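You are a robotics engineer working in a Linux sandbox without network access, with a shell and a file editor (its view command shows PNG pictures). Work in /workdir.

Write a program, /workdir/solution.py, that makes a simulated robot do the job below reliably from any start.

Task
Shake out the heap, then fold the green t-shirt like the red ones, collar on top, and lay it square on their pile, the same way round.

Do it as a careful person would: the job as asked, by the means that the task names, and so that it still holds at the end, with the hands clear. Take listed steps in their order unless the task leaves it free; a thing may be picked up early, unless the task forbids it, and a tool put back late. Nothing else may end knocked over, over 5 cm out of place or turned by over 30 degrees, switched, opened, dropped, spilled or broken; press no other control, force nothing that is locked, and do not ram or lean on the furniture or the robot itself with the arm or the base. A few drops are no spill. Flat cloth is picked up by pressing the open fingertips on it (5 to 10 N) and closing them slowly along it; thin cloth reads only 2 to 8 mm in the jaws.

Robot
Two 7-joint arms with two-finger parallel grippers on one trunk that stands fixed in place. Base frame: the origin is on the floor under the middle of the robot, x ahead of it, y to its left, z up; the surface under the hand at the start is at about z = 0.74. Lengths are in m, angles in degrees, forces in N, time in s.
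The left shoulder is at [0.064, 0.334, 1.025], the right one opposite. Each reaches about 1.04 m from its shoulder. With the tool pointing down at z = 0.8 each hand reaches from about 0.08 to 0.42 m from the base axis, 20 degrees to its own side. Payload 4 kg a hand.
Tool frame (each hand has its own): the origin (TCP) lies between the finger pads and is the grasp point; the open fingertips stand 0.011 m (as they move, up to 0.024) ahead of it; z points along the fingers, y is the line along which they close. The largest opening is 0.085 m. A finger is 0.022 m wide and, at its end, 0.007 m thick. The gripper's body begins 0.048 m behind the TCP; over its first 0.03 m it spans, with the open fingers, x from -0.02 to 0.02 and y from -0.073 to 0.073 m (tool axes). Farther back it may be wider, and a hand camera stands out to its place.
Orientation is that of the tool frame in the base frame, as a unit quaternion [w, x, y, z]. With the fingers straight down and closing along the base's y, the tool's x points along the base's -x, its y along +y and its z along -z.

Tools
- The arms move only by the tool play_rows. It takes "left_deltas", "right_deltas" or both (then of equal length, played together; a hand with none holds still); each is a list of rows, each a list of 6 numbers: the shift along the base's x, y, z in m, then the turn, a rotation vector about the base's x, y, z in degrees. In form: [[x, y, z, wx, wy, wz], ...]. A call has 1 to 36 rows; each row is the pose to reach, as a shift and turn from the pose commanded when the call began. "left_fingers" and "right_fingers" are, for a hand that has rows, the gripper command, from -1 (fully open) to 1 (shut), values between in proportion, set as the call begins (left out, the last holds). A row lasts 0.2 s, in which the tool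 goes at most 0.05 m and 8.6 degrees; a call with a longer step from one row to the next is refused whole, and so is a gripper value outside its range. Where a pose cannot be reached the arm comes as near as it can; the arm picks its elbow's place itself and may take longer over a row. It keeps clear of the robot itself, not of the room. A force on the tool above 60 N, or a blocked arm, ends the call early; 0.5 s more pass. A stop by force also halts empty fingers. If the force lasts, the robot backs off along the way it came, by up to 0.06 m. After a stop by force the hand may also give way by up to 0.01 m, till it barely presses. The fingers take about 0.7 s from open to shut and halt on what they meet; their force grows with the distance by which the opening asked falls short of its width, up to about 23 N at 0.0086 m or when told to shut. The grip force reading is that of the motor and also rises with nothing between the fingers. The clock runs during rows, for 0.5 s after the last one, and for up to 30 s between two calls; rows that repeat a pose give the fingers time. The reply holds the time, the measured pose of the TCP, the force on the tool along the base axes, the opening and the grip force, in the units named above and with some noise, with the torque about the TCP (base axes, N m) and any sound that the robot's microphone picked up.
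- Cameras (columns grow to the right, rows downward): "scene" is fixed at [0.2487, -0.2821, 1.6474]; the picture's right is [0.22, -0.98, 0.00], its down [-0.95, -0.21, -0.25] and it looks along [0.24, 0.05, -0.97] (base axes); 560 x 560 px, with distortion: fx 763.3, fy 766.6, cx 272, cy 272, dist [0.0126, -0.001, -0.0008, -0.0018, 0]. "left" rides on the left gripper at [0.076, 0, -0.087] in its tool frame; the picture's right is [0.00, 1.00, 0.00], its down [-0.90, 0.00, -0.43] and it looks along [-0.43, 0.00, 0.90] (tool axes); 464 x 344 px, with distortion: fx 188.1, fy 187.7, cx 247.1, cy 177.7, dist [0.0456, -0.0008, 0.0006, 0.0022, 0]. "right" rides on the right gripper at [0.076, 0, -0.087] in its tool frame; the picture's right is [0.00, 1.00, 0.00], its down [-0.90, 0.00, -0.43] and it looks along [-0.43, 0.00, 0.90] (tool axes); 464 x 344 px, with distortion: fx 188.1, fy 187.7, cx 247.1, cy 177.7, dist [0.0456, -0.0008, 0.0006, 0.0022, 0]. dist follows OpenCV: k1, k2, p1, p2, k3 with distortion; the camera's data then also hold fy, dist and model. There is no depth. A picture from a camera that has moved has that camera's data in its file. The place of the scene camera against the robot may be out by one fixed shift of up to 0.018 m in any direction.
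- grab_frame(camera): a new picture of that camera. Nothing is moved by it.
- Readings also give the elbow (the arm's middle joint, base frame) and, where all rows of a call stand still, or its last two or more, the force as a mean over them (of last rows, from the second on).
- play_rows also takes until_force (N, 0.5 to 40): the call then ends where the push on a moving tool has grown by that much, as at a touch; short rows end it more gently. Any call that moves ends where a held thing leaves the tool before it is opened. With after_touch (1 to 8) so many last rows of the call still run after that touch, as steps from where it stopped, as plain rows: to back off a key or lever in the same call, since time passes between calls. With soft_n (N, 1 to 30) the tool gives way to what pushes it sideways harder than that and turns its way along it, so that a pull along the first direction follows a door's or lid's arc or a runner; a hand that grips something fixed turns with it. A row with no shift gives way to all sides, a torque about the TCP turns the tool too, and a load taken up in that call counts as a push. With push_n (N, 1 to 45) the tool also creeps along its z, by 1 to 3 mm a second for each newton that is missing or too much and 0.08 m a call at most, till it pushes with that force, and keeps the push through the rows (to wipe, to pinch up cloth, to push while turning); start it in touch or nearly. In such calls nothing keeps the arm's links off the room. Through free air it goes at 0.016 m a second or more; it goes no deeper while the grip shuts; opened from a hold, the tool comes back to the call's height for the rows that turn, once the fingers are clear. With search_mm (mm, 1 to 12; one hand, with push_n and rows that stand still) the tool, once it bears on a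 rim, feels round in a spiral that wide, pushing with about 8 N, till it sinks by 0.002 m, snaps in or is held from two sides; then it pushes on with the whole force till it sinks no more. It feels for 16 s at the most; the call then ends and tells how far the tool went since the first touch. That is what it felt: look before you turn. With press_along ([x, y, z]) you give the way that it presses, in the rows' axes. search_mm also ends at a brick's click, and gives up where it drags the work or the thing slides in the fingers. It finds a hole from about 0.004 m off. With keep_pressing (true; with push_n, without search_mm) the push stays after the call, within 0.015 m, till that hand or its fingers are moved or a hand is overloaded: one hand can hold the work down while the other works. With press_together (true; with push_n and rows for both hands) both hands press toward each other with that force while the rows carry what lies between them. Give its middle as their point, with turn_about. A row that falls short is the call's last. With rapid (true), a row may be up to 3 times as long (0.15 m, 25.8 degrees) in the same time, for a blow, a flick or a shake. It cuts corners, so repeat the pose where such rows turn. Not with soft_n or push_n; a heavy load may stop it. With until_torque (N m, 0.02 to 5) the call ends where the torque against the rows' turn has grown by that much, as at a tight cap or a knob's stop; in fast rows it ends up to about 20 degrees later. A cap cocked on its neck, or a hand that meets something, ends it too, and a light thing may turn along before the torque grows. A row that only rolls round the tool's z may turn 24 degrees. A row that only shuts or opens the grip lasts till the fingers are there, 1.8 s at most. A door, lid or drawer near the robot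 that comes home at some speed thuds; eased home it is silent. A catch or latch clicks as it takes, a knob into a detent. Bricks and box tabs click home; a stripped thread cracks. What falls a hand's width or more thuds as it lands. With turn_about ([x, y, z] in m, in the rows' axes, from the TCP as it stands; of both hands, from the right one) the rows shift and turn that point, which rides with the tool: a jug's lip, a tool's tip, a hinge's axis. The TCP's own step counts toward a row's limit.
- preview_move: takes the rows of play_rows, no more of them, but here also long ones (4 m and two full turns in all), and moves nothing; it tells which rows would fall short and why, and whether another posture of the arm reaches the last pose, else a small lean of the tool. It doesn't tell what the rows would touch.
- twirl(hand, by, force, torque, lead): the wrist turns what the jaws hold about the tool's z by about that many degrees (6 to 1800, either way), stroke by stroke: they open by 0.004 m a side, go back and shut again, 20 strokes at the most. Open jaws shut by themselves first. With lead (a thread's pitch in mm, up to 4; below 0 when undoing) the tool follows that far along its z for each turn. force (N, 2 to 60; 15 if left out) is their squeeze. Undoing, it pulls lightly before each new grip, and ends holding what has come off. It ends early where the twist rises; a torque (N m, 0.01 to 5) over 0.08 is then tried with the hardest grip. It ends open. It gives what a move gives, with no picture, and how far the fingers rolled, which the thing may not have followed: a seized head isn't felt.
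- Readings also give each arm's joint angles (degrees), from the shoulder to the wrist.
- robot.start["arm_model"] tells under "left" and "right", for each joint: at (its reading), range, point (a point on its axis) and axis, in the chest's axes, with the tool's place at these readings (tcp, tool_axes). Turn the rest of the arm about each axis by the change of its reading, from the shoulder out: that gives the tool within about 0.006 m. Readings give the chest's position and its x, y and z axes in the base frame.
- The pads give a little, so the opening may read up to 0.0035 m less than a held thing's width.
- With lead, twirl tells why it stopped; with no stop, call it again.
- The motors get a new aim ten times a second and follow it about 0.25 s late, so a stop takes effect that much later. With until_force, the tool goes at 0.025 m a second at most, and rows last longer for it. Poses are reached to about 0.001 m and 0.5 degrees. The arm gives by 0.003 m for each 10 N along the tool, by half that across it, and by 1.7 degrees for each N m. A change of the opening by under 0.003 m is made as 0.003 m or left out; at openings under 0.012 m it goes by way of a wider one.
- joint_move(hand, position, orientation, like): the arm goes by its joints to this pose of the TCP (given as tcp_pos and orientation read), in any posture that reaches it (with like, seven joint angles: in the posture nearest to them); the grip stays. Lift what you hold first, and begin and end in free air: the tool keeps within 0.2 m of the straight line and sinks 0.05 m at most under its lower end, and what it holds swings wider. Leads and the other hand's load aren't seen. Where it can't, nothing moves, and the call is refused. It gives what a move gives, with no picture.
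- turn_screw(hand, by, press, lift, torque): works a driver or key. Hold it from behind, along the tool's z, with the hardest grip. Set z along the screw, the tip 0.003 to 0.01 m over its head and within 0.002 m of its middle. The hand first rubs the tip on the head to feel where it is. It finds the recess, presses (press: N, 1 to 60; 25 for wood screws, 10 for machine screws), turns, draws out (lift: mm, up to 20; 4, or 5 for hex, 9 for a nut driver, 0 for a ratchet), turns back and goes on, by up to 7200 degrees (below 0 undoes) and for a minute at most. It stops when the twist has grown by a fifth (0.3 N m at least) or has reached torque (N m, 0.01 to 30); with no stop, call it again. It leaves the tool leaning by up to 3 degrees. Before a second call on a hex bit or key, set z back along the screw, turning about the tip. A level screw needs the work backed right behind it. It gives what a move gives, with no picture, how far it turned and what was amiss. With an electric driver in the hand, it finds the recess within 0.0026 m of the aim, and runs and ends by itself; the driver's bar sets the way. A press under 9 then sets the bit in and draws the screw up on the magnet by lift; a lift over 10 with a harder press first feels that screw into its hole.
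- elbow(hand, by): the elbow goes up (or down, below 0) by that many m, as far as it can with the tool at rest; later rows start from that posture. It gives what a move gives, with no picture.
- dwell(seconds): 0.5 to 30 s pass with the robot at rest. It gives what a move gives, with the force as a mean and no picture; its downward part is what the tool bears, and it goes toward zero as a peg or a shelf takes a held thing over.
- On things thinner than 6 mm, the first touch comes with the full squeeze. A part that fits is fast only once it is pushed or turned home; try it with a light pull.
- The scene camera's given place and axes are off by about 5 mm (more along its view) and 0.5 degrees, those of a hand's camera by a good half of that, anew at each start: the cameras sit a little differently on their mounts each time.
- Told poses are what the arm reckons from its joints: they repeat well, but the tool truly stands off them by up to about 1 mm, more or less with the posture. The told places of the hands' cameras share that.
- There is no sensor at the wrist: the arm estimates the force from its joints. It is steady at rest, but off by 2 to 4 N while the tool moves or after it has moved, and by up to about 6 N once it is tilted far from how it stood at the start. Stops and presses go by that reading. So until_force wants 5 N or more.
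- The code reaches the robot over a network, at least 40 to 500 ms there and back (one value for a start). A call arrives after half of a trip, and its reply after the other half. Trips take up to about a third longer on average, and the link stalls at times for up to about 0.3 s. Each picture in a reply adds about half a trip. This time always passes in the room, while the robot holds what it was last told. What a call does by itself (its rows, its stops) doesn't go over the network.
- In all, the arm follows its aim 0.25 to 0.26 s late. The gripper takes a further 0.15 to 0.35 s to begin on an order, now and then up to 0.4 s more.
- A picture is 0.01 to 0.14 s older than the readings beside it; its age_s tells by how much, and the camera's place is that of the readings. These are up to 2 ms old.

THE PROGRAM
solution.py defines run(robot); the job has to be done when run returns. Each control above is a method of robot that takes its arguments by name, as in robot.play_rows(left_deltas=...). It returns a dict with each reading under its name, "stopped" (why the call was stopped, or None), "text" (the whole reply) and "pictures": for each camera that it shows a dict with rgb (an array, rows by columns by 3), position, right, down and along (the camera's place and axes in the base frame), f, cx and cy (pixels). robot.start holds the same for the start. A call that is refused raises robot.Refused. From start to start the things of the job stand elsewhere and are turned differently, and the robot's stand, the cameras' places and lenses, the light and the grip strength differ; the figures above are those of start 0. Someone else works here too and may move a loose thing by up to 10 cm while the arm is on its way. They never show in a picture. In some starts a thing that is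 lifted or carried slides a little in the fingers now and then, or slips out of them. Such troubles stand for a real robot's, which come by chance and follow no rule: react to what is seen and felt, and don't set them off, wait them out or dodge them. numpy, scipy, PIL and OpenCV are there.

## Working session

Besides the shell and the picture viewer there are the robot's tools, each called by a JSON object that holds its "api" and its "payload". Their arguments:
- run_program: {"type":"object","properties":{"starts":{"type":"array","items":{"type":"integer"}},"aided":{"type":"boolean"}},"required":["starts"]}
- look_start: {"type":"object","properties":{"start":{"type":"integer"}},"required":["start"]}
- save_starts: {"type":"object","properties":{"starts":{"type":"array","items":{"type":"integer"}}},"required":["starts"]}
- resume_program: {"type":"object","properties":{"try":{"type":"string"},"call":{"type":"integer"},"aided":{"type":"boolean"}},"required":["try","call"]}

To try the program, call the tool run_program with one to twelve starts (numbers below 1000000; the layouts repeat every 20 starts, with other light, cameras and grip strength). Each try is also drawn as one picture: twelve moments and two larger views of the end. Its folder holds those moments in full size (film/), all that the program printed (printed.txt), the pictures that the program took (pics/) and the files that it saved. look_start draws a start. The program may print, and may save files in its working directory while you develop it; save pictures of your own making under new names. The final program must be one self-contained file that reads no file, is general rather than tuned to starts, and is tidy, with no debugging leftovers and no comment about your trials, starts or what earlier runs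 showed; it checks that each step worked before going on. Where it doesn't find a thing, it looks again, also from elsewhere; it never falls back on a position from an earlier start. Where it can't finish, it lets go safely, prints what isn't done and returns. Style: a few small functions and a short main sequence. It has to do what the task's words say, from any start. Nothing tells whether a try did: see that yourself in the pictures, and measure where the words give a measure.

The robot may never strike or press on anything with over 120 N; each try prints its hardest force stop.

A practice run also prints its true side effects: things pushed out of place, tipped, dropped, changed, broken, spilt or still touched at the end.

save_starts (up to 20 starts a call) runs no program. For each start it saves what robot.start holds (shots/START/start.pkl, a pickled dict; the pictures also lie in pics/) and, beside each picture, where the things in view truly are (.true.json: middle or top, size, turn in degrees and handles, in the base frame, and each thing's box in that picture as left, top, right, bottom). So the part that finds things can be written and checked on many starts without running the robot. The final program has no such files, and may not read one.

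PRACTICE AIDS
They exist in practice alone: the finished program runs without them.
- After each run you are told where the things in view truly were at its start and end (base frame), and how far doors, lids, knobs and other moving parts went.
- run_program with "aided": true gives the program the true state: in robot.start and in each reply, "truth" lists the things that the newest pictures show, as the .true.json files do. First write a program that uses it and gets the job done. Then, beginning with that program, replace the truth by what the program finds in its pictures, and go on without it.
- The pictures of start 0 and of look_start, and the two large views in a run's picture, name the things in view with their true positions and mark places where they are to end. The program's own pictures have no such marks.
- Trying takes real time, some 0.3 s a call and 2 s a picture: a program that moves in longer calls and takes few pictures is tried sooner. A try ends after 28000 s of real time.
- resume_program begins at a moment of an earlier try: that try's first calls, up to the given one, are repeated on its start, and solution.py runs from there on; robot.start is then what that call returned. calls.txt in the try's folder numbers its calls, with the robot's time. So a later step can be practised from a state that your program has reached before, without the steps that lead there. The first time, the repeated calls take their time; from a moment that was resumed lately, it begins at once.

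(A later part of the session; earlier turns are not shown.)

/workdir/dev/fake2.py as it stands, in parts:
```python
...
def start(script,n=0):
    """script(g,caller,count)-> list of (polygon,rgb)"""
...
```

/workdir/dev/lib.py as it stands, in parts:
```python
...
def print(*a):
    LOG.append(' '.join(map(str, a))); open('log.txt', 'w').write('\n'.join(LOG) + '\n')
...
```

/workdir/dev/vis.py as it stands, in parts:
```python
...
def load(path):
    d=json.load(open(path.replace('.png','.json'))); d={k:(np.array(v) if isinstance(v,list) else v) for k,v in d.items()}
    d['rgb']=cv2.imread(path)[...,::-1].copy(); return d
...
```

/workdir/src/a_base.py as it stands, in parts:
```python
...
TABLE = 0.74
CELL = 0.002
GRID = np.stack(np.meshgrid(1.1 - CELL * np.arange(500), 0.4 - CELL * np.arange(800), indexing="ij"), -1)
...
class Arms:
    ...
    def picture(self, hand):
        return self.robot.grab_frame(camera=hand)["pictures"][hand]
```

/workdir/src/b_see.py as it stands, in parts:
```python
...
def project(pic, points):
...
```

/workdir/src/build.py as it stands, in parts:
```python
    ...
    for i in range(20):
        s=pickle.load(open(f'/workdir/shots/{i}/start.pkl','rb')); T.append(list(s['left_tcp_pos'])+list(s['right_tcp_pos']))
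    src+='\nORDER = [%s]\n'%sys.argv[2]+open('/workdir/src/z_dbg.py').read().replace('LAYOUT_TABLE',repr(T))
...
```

View /tmp/a.png

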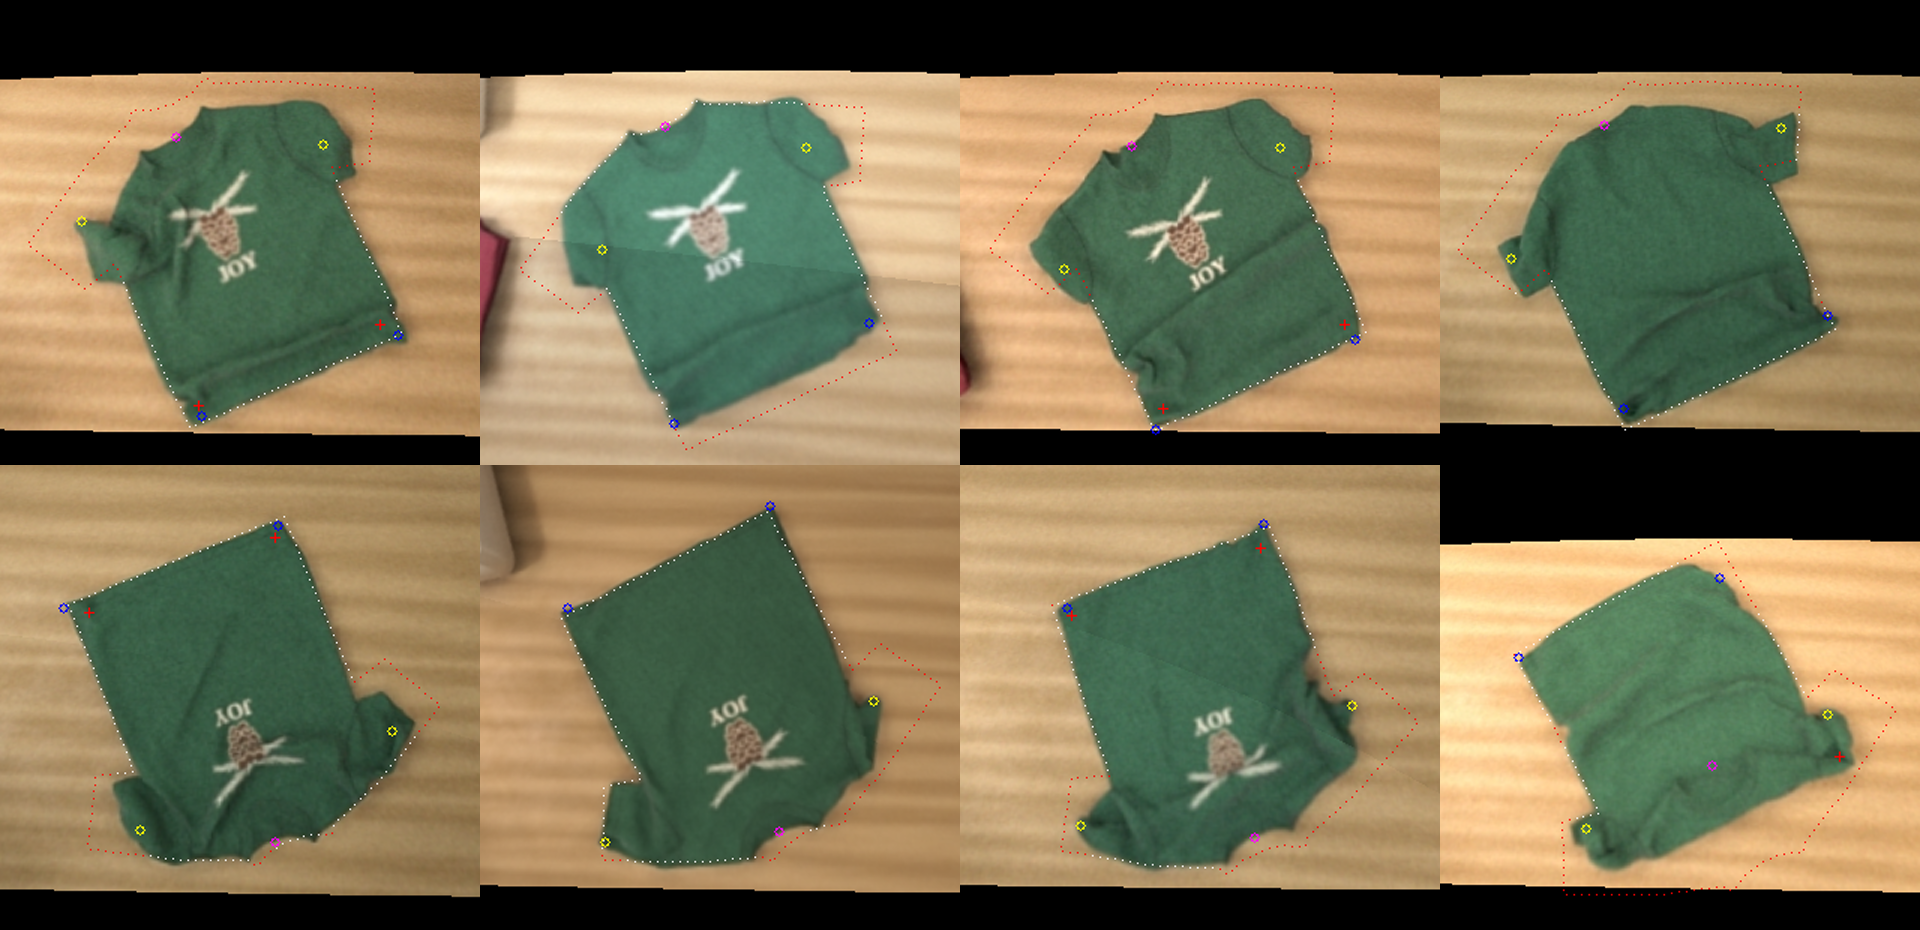

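```bash
cd /workdir; for n in 6 7 10; do echo == $n; grep -B4 -A1 "MISHAP the" runs/011_start$n/log.txt | grep -v "^view\|^fit" | cut -c1-230; done; grep -h "^  move" runs/011_start*/log.txt | cut -c1-200 | head -30
```

```text
== 6
   truth [[0.36, -0.348, 0.742], [0.364, -0.635, 0.742], [0.589, -0.695, 0.745], [0.653, -0.258, 0.747]] [0.589, -0.488, 0.742] 0.63 0.783 [[0.364, -0.635, 0.742], [0.595, -0.71, 0.75], [0.653, -0.251, 0.751], [0.355, -0.344, 0.75
pressed t=69.7 real=546 | l [0.36, 0.119, 0.3, 130.0, -0.0, -0.0] gap 0.0400 F [0.4, -1.5, 2.1] | r [0.375, -0.611, 0.007, 58.0, 0.0, -0.0] gap 0.0355 F [-0.3, 0.6, 3.1]
shut t=71.9 real=568 | l [0.36, 0.119, 0.3, 130.0, -0.0, -0.0] gap 0.0400 F [0.4, -1.6, 2.2] | r [0.375, -0.612, 0.003, 58.0, 0.0, -0.0] gap 0.0008 F [-0.4, -0.1, 6.4]
MISHAP the cloth is not in the fingers
mishap t=71.9 real=568 | l [0.36, 0.119, 0.3, 130.0, -0.0, -0.0] gap 0.0400 F [0.4, -1.6, 2.2] | r [0.375, -0.612, 0.003, 58.0, 0.0, -0.0] gap 0.0008 F [-0.4, -0.1, 6.4]
--
   truth [[0.36, -0.348, 0.742], [0.351, -0.631, 0.742], [0.589, -0.695, 0.745], [0.653, -0.258, 0.747]] [0.589, -0.488, 0.742] 0.64 0.783 [[0.351, -0.631, 0.742], [0.595, -0.71, 0.75], [0.653, -0.251, 0.751], [0.355, -0.344, 0.75
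pressed t=87.3 real=620 | l [0.36, 0.12, 0.301, 130.0, 0.0, 0.0] gap 0.0400 F [0.0, -0.4, 2.2] | r [0.364, -0.609, 0.006, 53.0, -0.0, -0.0] gap 0.0355 F [0.2, -1.1, 1.7]
shut t=89.7 real=640 | l [0.36, 0.12, 0.301, 130.0, 0.0, 0.0] gap 0.0400 F [0.0, -0.3, 2.2] | r [0.365, -0.609, 0.003, 54.0, 0.0, -0.0] gap 0.0013 F [-0.1, -0.7, 6.3]
MISHAP the cloth is not in the fingers
mishap t=98.8 real=701 | l [0.36, 0.12, 0.301, 130.0, 0.0, 0.0] gap 0.0400 F [1.0, 0.2, 2.0] | r [0.549, -0.26, 0.548, 53.0, 32.0, 5.0] gap 0.0005 F [-0.3, -0.2, 0.6]
--
   truth [[0.495, -0.547, 0.758], [0.498, -0.434, 0.75], [0.544, -0.422, 0.752], [0.509, -0.856, 0.755]] [0.581, -0.647, 0.763] 0.4 0.788 [[0.487, -0.86, 0.751], [0.512, -0.878, 0.746], [0.639, -0.52, 0.756], [0.543, -0.408, 0.749
strip 0.43788570964777235
pressed t=161.9 real=1191 | l [0.545, -0.434, 0.024, 97.0, 6.0, -45.0] gap 0.0360 F [0.9, -0.6, 2.3] | r [0.507, -0.868, 0.02, 115.0, 0.0, 0.0] gap 0.0020 F [0.1, -0.5, 1.2]
shut t=163.5 real=1203 | l [0.545, -0.433, 0.023, 97.0, 6.0, -45.0] gap 0.0000 F [0.7, -0.9, 2.4] | r [0.507, -0.868, 0.02, 115.0, 0.0, 0.0] gap 0.0020 F [0.0, -0.6, 1.2]
MISHAP the cloth is not in the fingers
mishap t=163.5 real=1203 | l [0.545, -0.433, 0.023, 97.0, 6.0, -45.0] gap 0.0000 F [0.7, -0.9, 2.4] | r [0.507, -0.868, 0.02, 115.0, 0.0, 0.0] gap 0.0020 F [0.0, -0.6, 1.2]
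== 7
   truth [[0.541, -0.587, 0.75], [0.571, -0.422, 0.742], [0.529, -0.488, 0.742], [0.511, -0.853, 0.76]] [0.501, -0.69, 0.749] 0.41 0.774 [[0.427, -0.5, 0.748], [0.491, -0.886, 0.757], [0.531, -0.878, 0.758], [0.571, -0.422, 0.742]
strip 0.42097693176349155
pressed t=63.5 real=504 | l [0.563, -0.452, 0.024, 103.0, 11.0, -50.0] gap 0.0369 F [-1.2, -0.1, 1.4] | r [0.507, -0.868, 0.02, 71.0, 0.0, -0.0] gap 0.0037 F [0.8, 2.2, -0.2]
shut t=64.9 real=517 | l [0.563, -0.453, 0.023, 103.0, 11.0, -50.0] gap 0.0000 F [-0.9, 0.2, 1.5] | r [0.507, -0.868, 0.02, 71.0, 0.0, -0.0] gap 0.0037 F [0.8, 2.3, -0.3]
MISHAP the cloth is not in the fingers
mishap t=64.9 real=517 | l [0.563, -0.453, 0.023, 103.0, 11.0, -50.0] gap 0.0000 F [-0.9, 0.2, 1.5] | r [0.507, -0.868, 0.02, 71.0, 0.0, -0.0] gap 0.0037 F [0.8, 2.3, -0.3]
--
   truth [[0.525, -0.558, 0.749], [0.578, -0.391, 0.742], [0.531, -0.436, 0.741], [0.504, -0.861, 0.79]] [0.501, -0.636, 0.742] 0.44 0.79 [[0.411, -0.483, 0.751], [0.514, -0.882, 0.776], [0.514, -0.882, 0.776], [0.578, -0.391, 0.7
strip 0.45556812288945736
pressed t=98.7 real=847 | l [0.568, -0.418, 0.015, 99.0, 7.0, -45.0] gap 0.0360 F [0.0, -1.7, 0.7] | r [0.508, -0.869, 0.02, 114.0, 0.0, -0.0] gap 0.0031 F [-1.1, 1.2, 0.6]
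shut t=100.1 real=864 | l [0.569, -0.418, 0.012, 99.0, 7.0, -45.0] gap 0.0000 F [-0.4, -2.3, 0.0] | r [0.508, -0.869, 0.02, 114.0, 0.0, -0.0] gap 0.0031 F [-1.1, 1.2, 0.5]
MISHAP the cloth is not in the fingers
mishap t=100.1 real=864 | l [0.569, -0.418, 0.012, 99.0, 7.0, -45.0] gap 0.0000 F [-0.4, -2.3, 0.0] | r [0.508, -0.869, 0.02, 114.0, 0.0, -0.0] gap 0.0031 F [-1.1, 1.2, 0.5]
== 10
   truth [[0.595, -0.515, 0.749], [0.533, -0.585, 0.741], [0.509, -0.87, 0.757], [0.546, -0.397, 0.746]] [0.443, -0.626, 0.742] 0.38 0.78 [[0.496, -0.857, 0.752], [0.51, -0.884, 0.765], [0.631, -0.443, 0.744], [0.554, -0.39, 0.744
strip 0.46121992857314115
pressed t=40.6 real=283 | l [0.564, -0.413, 0.019, 99.0, 7.0, -42.0] gap 0.0359 F [1.4, -0.5, 1.5] | r [0.507, -0.868, 0.02, 96.0, 0.0, 0.0] gap 0.0030 F [-0.9, -0.1, -0.3]
shut t=42.4 real=298 | l [0.564, -0.412, 0.018, 99.0, 7.0, -42.0] gap 0.0000 F [0.7, -1.0, 1.9] | r [0.507, -0.868, 0.02, 96.0, 0.0, 0.0] gap 0.0030 F [-1.0, -0.1, -0.4]
MISHAP the cloth is not in the fingers
mishap t=42.4 real=298 | l [0.564, -0.412, 0.018, 99.0, 7.0, -42.0] gap 0.0000 F [0.7, -1.0, 1.9] | r [0.507, -0.868, 0.02, 96.0, 0.0, 0.0] gap 0.0030 F [-1.0, -0.1, -0.4]
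--
   truth [[0.492, -0.475, 0.742], [0.501, -0.58, 0.741], [0.509, -0.866, 0.768], [0.529, -0.389, 0.754]] [0.438, -0.626, 0.742] 0.38 0.782 [[0.509, -0.881, 0.768], [0.509, -0.881, 0.768], [0.618, -0.432, 0.746], [0.537, -0.383, 0.
strip 0.4679555380291744
pressed t=83.4 real=609 | l [0.545, -0.403, 0.015, 98.0, 6.0, -38.0] gap 0.0359 F [0.3, 1.4, 1.2] | r [0.508, -0.868, 0.02, 93.0, 0.0, -0.0] gap 0.0033 F [-0.1, -0.2, 0.7]
shut t=85.2 real=625 | l [0.545, -0.403, 0.012, 98.0, 6.0, -38.0] gap 0.0000 F [-0.1, 0.8, 0.5] | r [0.508, -0.868, 0.02, 93.0, 0.0, -0.0] gap 0.0033 F [-0.1, -0.2, 0.6]
MISHAP the cloth is not in the fingers
mishap t=85.2 real=625 | l [0.545, -0.403, 0.012, 98.0, 6.0, -38.0] gap 0.0000 F [-0.1, 0.8, 0.5] | r [0.508, -0.868, 0.02, 93.0, 0.0, -0.0] gap 0.0033 F [-0.1, -0.2, 0.6]
  move ['left', 'right'] speed 1.0 miss 0.395 None [[62.4, 48.3, 31.2, 50.4, -31.7, 44.7, -23.1], [-30.9, 35.0, -18.6, 66.9, 10.5, 59.4, 127.5]] 
  move ['left'] speed 2.2 miss 0.014 None [[53.1, 70.3, 1.9, 37.6, -36.7, 36.1, 49.9]] 
  move ['left'] speed 1.0 miss 0.014 None [[52.6, 68.6, 0.8, 38.2, -37.1, 35.2, 51.1]] 
  move ['left', 'right'] speed 1.0 miss 0.383 None [[34.0, 55.4, -53.3, 49.3, 61.3, 52.3, -13.6], [-6.6, 34.7, 27.6, 68.2, -23.4, 61.4, -29.9]] 
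  move ['left'] speed 2.2 miss 0.015 None [[45.6, 69.8, -5.4, 37.5, -28.3, 40.3, 51.3]] 
  move ['left'] speed 1.0 miss 0.015 None [[45.7, 68.3, -5.0, 36.3, -28.0, 41.0, 49.8]] 
  move ['left', 'right'] speed 1.0 miss 0.375 None [[61.4, 48.0, 24.5, 51.5, -23.7, 42.6, 27.4], [-7.8, 34.2, 25.5, 68.9, -22.5, 60.5, -29.6]] 
  move ['left', 'right'] speed 1.0 miss 0.076 None [[61.8, 72.8, -26.9, 38.0, 31.0, 51.6, -15.1], [-4.8, 57.6, 65.4, 92.5, -56.1, 68.0, 19.1]] 
  move ['left', 'right'] speed 1.0 miss 0.064 None [[61.6, 71.2, -27.0, 38.6, 30.8, 52.1, -15.2], [-3.9, 54.7, 68.5, 90.3, -52.9, 72.5, 17.2]] 
  move ['left'] speed 2.2 miss 0.015 None [[45.8, 72.0, -16.0, 36.2, -13.5, 33.4, 40.8]] 
  move ['left'] speed 1.0 miss 0.015 None [[45.9, 70.6, -15.8, 34.9, -13.5, 34.7, 40.1]] 
  move ['left'] speed 2.2 miss 0.013 None [[71.7, 76.6, 72.9, 38.2, -88.3, 63.4, 38.0]] 
  move ['left'] speed 1.0 miss 0.014 None [[72.3, 74.7, 72.8, 39.1, -88.2, 62.5, 38.6]] 
  move ['left', 'right'] speed 1.0 miss 0.075 None [[54.0, 83.9, -77.2, 38.3, 85.2, 66.4, -26.6], [-4.6, 58.2, 66.4, 92.4, -56.7, 68.6, 18.6]] 
  move ['left', 'right'] speed 1.0 miss 0.065 None [[54.2, 82.8, -77.3, 37.8, 84.4, 67.5, -26.1], [-3.5, 55.2, 69.4, 90.5, -53.7, 72.7, 16.8]] 
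  move ['left'] speed 2.2 miss 0.023 None [[50.1, 70.5, 2.5, 37.8, -36.3, 36.9, 49.1]] 
  move ['left'] speed 1.0 miss 0.025 None [[50.0, 67.7, 2.4, 37.7, -36.2, 36.2, 48.8]] 
  move ['left', 'right'] speed 1.0 miss 0.012 None [[50.3, 46.9, 20.4, 39.1, -21.7, 46.7, 33.2], [-7.6, 40.3, 17.6, 37.3, -14.4, 73.0, -46.7]] 
  move ['left', 'right'] speed 1.0 miss 0.037 None [[77.8, 67.4, 21.3, 39.7, -23.8, 53.9, -0.3], [-14.2, 45.7, 51.2, 91.8, -39.4, 61.7, 23.8]] 
```

```bash
cd /workdir; python - <<'E'
import cv2,numpy as np
fs=['011_start6/v04_survey.png','011_start6/v05_survey.png','011_start7/v06_strip.png','011_start7/v08_strip.png','011_start7/v10_strip.png','011_start10/v04_strip.png','011_start10/v06_strip.png','011_start10/v08_strip.png']
ims=[cv2.resize(cv2.imread('/workdir/runs/'+f)[170:400,310:550],None,fx=2,fy=2,interpolation=cv2.INTER_CUBIC) for f in fs]
cv2.imwrite('/tmp/a.png',np.vstack([np.hstack(ims[:4]),np.hstack(ims[4:])]))
E
```

```text
(no output)
```

View /tmp/a.png

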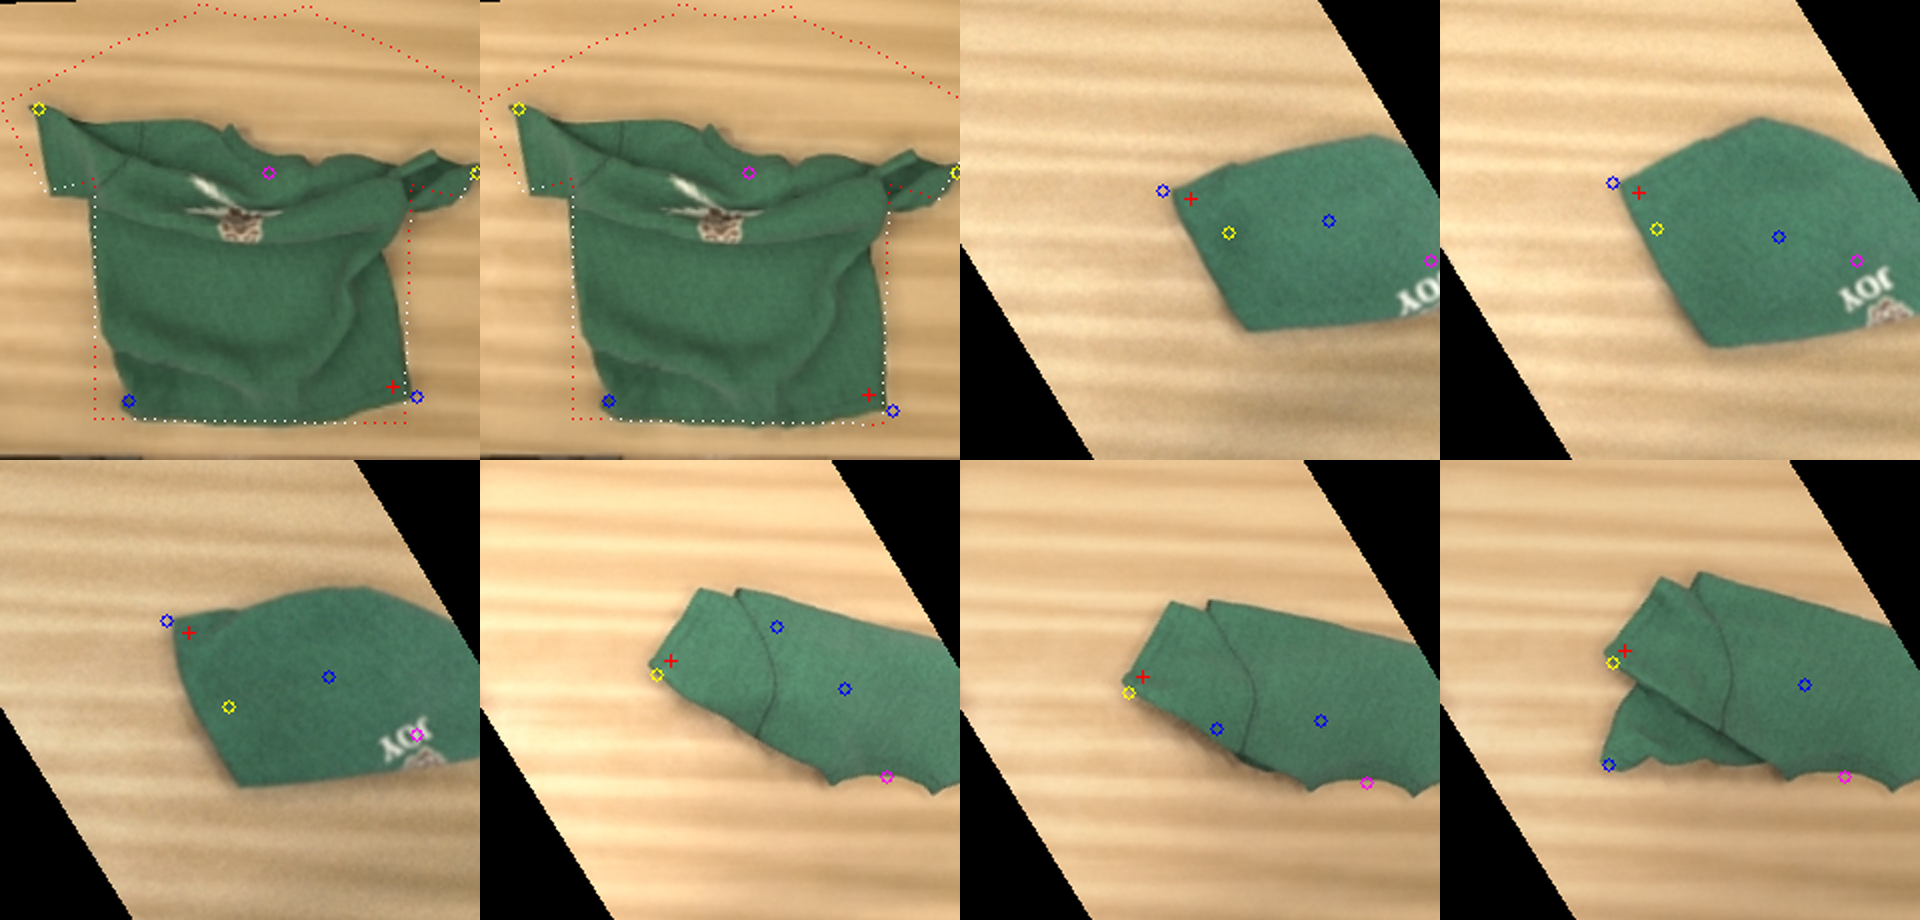

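```bash
cd /workdir; ls runs | grep 010_ | tr '\n' ' '; ls runs/010_start2 | grep ^v | tr '\n' ' '; TO=7 python dev/tv.py 0.6 010 1,2,3,6,9,11 ; python - <<'E'
import json,glob,numpy as np
for i in range(20):
    for f in glob.glob(f'/workdir/shots/{i}/pics/*.true.json'):
        d=json.load(open(f)); T=d if isinstance(d,list) else d.get('things',d)
        b=[t for t in T if 'basket' in t['name']]
        if b: print(i,{k:v for k,v in b[0].items() if k not in('box','name')}); break
E
```

```text
010_start0 010_start1 010_start10 010_start11 010_start2 010_start3 010_start4 010_start5 010_start6 010_start7 010_start8 010_start9 v01_pile.png v02_survey.png v03_strip.png v04_survey.png v05_survey.png v06_survey.png v07_survey.png v08_survey.png v09_survey.png 2 {'centre': [0.844, 0.08, 0.782], 'size': [0.32, 0.25, 0.085], 'yaw': -83.0, 'tilt': 0, 'foot_top_z': [0.74, 0.825]}
9 {'centre': [0.801, -0.035, 0.782], 'size': [0.32, 0.25, 0.085], 'yaw': -76.0, 'tilt': 0, 'foot_top_z': [0.74, 0.825]}
11 {'centre': [0.83, 0.048, 0.782], 'size': [0.32, 0.25, 0.085], 'yaw': -91.0, 'tilt': 0, 'foot_top_z': [0.74, 0.825]}
17 {'centre': [0.78, 0.023, 0.782], 'size': [0.32, 0.25, 0.085], 'yaw': -81.0, 'tilt': 0, 'foot_top_z': [0.74, 0.825]}
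```

View /tmp/a.png

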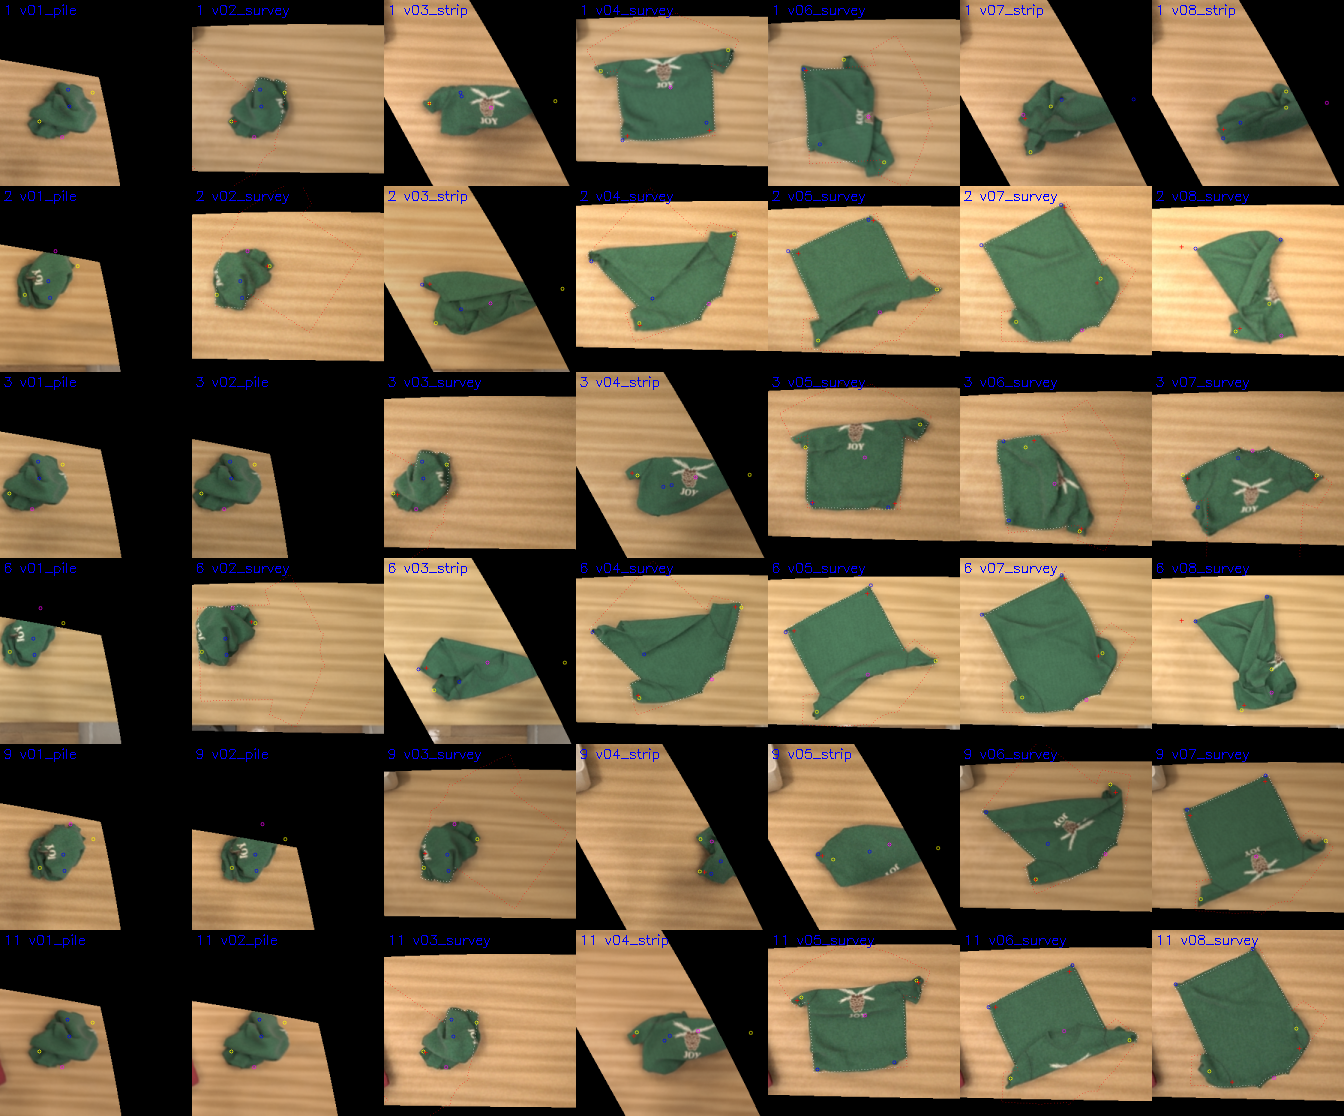

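```bash
cd /workdir; for n in 2 6 11; do echo == $n; grep -A1 "^view v0[78]" runs/010_start$n/log.txt | grep truth | head -2 | cut -c1-150; done; grep -n -A22 "^def spread" runs/010_start2/solution.py; grep -n "^BOARD" runs/010_start2/solution.py; grep -h "^  move" runs/010_start*/log.txt | cut -c1-200 | head; cat > /tmp/edge.py <<'E'
import pickle,numpy as np,cv2,sys
sys.path.insert(0,'/workdir')
exec(open('/workdir/src/a_base.py').read()+open('/workdir/src/b_see.py').read())
ims=[]
for i in range(20):
    s=pickle.load(open(f'/workdir/shots/{i}/start.pkl','rb')); out=np.zeros((500,800,3),np.uint8)
    for c in ('left','right','scene'):
        p=s['pictures'][c]; u,v=project(p,np.dstack([GRID,np.full(GRID.shape[:2],TABLE)]))
        ok=(u>0)&(v>0)&(u<p['rgb'].shape[1]-1)&(v<p['rgb'].shape[0]*(1 if c=='scene' else .62))
        w=cv2.remap(p['rgb'],u.astype(np.float32),v.astype(np.float32),1); out[ok]=w[ok]
    out=out[...,::-1].copy()
    for x in (.2,.3,.7,.9): cv2.line(out,(0,int((1.1-x)/CELL)),(799,int((1.1-x)/CELL)),(255,0,0),1)
    for y in (-.2,-.6): cv2.line(out,(int((.4-y)/CELL),0),(int((.4-y)/CELL),499),(255,0,0),1)
    cv2.putText(out,str(i),(110,40),0,1.2,(0,0,255),2); ims.append(cv2.resize(out[:,100:750],None,fx=.55,fy=.55,interpolation=cv2.INTER_AREA))
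cv2.imwrite('/tmp/a.png',np.vstack([np.hstack(ims[k:k+5]) for k in range(0,20,5)]))
E
python /tmp/edge.py
```

```text
== 2
   truth [[0.664, -0.241, 0.742], [0.798, -0.506, 0.742], [0.552, -0.638, 0.741], [0.409, -0.357, 0.753]] [0.381, -0.577, 0.742] 0.87 0.778 [[0.35, -0
   truth [[0.652, -0.314, 0.743], [0.683, -0.598, 0.742], [0.469, -0.56, 0.75], [0.376, -0.448, 0.753]] [0.362, -0.599, 0.748] 0.49 0.791 [[0.365, -0.
== 6
   truth [[0.673, -0.242, 0.746], [0.805, -0.509, 0.743], [0.545, -0.644, 0.741], [0.397, -0.375, 0.741]] [0.388, -0.59, 0.742] 0.85 0.776 [[0.348, -0
   truth [[0.651, -0.314, 0.75], [0.733, -0.551, 0.756], [0.491, -0.569, 0.763], [0.354, -0.468, 0.751]] [0.412, -0.568, 0.761] 0.49 0.797 [[0.357, -0
== 11
   truth [[0.68, -0.247, 0.745], [0.799, -0.505, 0.742], [0.532, -0.65, 0.741], [0.391, -0.359, 0.741]] [0.368, -0.575, 0.744] 0.88 0.777 [[0.338, -0.
   truth [[0.68, -0.247, 0.745], [0.799, -0.505, 0.742], [0.532, -0.65, 0.741], [0.391, -0.359, 0.741]] [0.368, -0.575, 0.744] 0.88 0.777 [[0.338, -0.
492:def spread_by_sleeves(arms, shirt, mask):
493-    """Hang the shirt from its sleeves and trail it toward the robot, so that the hem lies open."""
494-    tips = [shirt.place(SLEEVE * [1, side]) for side in (1, -1)]
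495-    spots = [within(mask, farthest(mask, heading(tip - shirt.place([0.1, 0])), tip), 0.016) for tip in tips]
496-    spots.sort(key=lambda s: length(s[0] - SHOULDER["left"][:2]))
497-    take(arms, *spots)
498-    hang(arms, BOARD.place([0.42, 0]), BOARD.head, 0.38, 0.42)
499-    carry(arms, [(BOARD.place([0.42, 0]), BOARD.head, 0.33), (BOARD.place([0.09, 0]), BOARD.head, 0.015)], 0.42)
500-    let_go(arms, HANDS)
501-
502-
503:def spread_by_shoulders(arms, shirt):
504-    spots = [(shirt.place([0.055, side * 0.125]), shirt.head) for side in (1, -1)]
505-    take(arms, *spots)
506-    hang(arms, BOARD.place([0.44, 0]), BOARD.head, 0.39, 0.245)
507-    carry(arms, [(BOARD.place([0.05, 0]), BOARD.head, 0.01)], 0.245)
508-    let_go(arms, HANDS)
509-
510-
511:def spread_by_hem(arms, shirt, face_up):
512-    """Hang the shirt from its hem and lay it face down on the board, or sideways to change hands."""
513-    sides = (-1, 1) if face_up else (1, -1)
514-    spots = [(shirt.place((HEM - 0.018) * [1, side]), shirt.head + 30 * side) for side in sides]
515-    if in_reach(spots[0][0], spots[1][0]):
516-        take(arms, *spots)
517-        hang(arms, BOARD.place([0.0, 0]), BOARD.head, 0.42, 0.265)
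518-        carry(arms, [(BOARD.place([0.41, 0]), BOARD.head, 0.01)], 0.265)
519-    else:
520-        take(arms, *spots[::-1])
521-        hang(arms, np.array([0.46, -0.48]), -45, 0.40, 0.265)
522-        carry(arms, [([0.46, -0.50], -80, 0.22), ([0.49, -0.31], -88, 0.01)], 0.265)
523-    let_go(arms, HANDS)
524-
525-
526-def arc(start, end, rise=0.85, n=6):
527-    """Places and heights of a fold's way from one spot over to another."""
528-    t = np.linspace(0, np.pi, n + 1)[1:]
529-    return [((start + end) / 2 + (start - end) / 2 * np.cos(a), rise * length(end - start) / 2 * np.sin(a)) for a in t]
530-
531-
532-def turn_over(arms, shirt, side, spot, goal, flat=None):
533-    axis = V["axis"]
447:BOARD = Frame([0.35, -0.565], 25)
  move ['right'] speed 1.0 miss 0.007 None [[27.7, -14.4, 17.0, 99.4, 8.2, 59.8, -100.5]] 
  move ['left', 'right'] speed 1.0 miss 0.010 None [[72.9, 45.9, 36.8, 40.1, -29.9, 79.4, 36.9], [-22.2, 32.6, 44.5, 61.7, -22.5, 93.3, 14.8]] 
  move ['left', 'right'] speed 1.0 miss 0.008 stopped in row 17 (left hand): the held thing left the tool; the commanded pose is now the measured one [[57.6, 46.5, 52.3, 39.2, -46.0, 71.5, 4.3], [-15.
  move ['right'] speed 1.0 miss 0.007 None [[10.5, -13.0, 5.4, 98.7, 1.0, 59.7, -13.0]] 
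  move ['left', 'right'] speed 1.0 miss 0.008 None [[74.5, 46.2, 44.3, 40.4, -35.0, 83.9, 39.3], [-24.4, 35.8, 47.1, 57.3, -25.8, 95.8, 8.3]] 
  move ['left', 'right'] speed 1.0 miss 0.007 None [[73.0, 44.9, 38.8, 41.3, -30.7, 82.2, 38.8], [-24.6, 36.4, 47.8, 56.5, -26.2, 96.4, -16.1]] 
  move ['left', 'right'] speed 1.0 miss 0.009 None [[67.2, 47.3, 37.8, 40.8, -39.0, 48.9, 37.2], [-5.4, 9.6, 41.6, 76.9, -6.5, 93.7, 30.5]] 
  move ['left', 'right'] speed 1.0 miss 0.009 None [[73.8, 46.1, 39.3, 40.2, -32.0, 80.1, 38.1], [-18.7, 34.9, 53.3, 61.2, -27.3, 95.2, -31.5]] 
  move ['left', 'right'] speed 1.0 miss 0.008 None [[72.7, 46.0, 39.8, 38.8, -31.5, 85.2, 29.5], [-30.6, 34.5, 33.6, 55.6, -18.1, 94.5, -27.6]] 
  move ['left', 'right'] speed 1.0 miss 0.009 None [[75.5, 46.4, 44.8, 41.6, -36.0, 79.9, 37.7], [-22.0, 34.1, 46.5, 60.2, -23.9, 94.6, -19.2]] 
```

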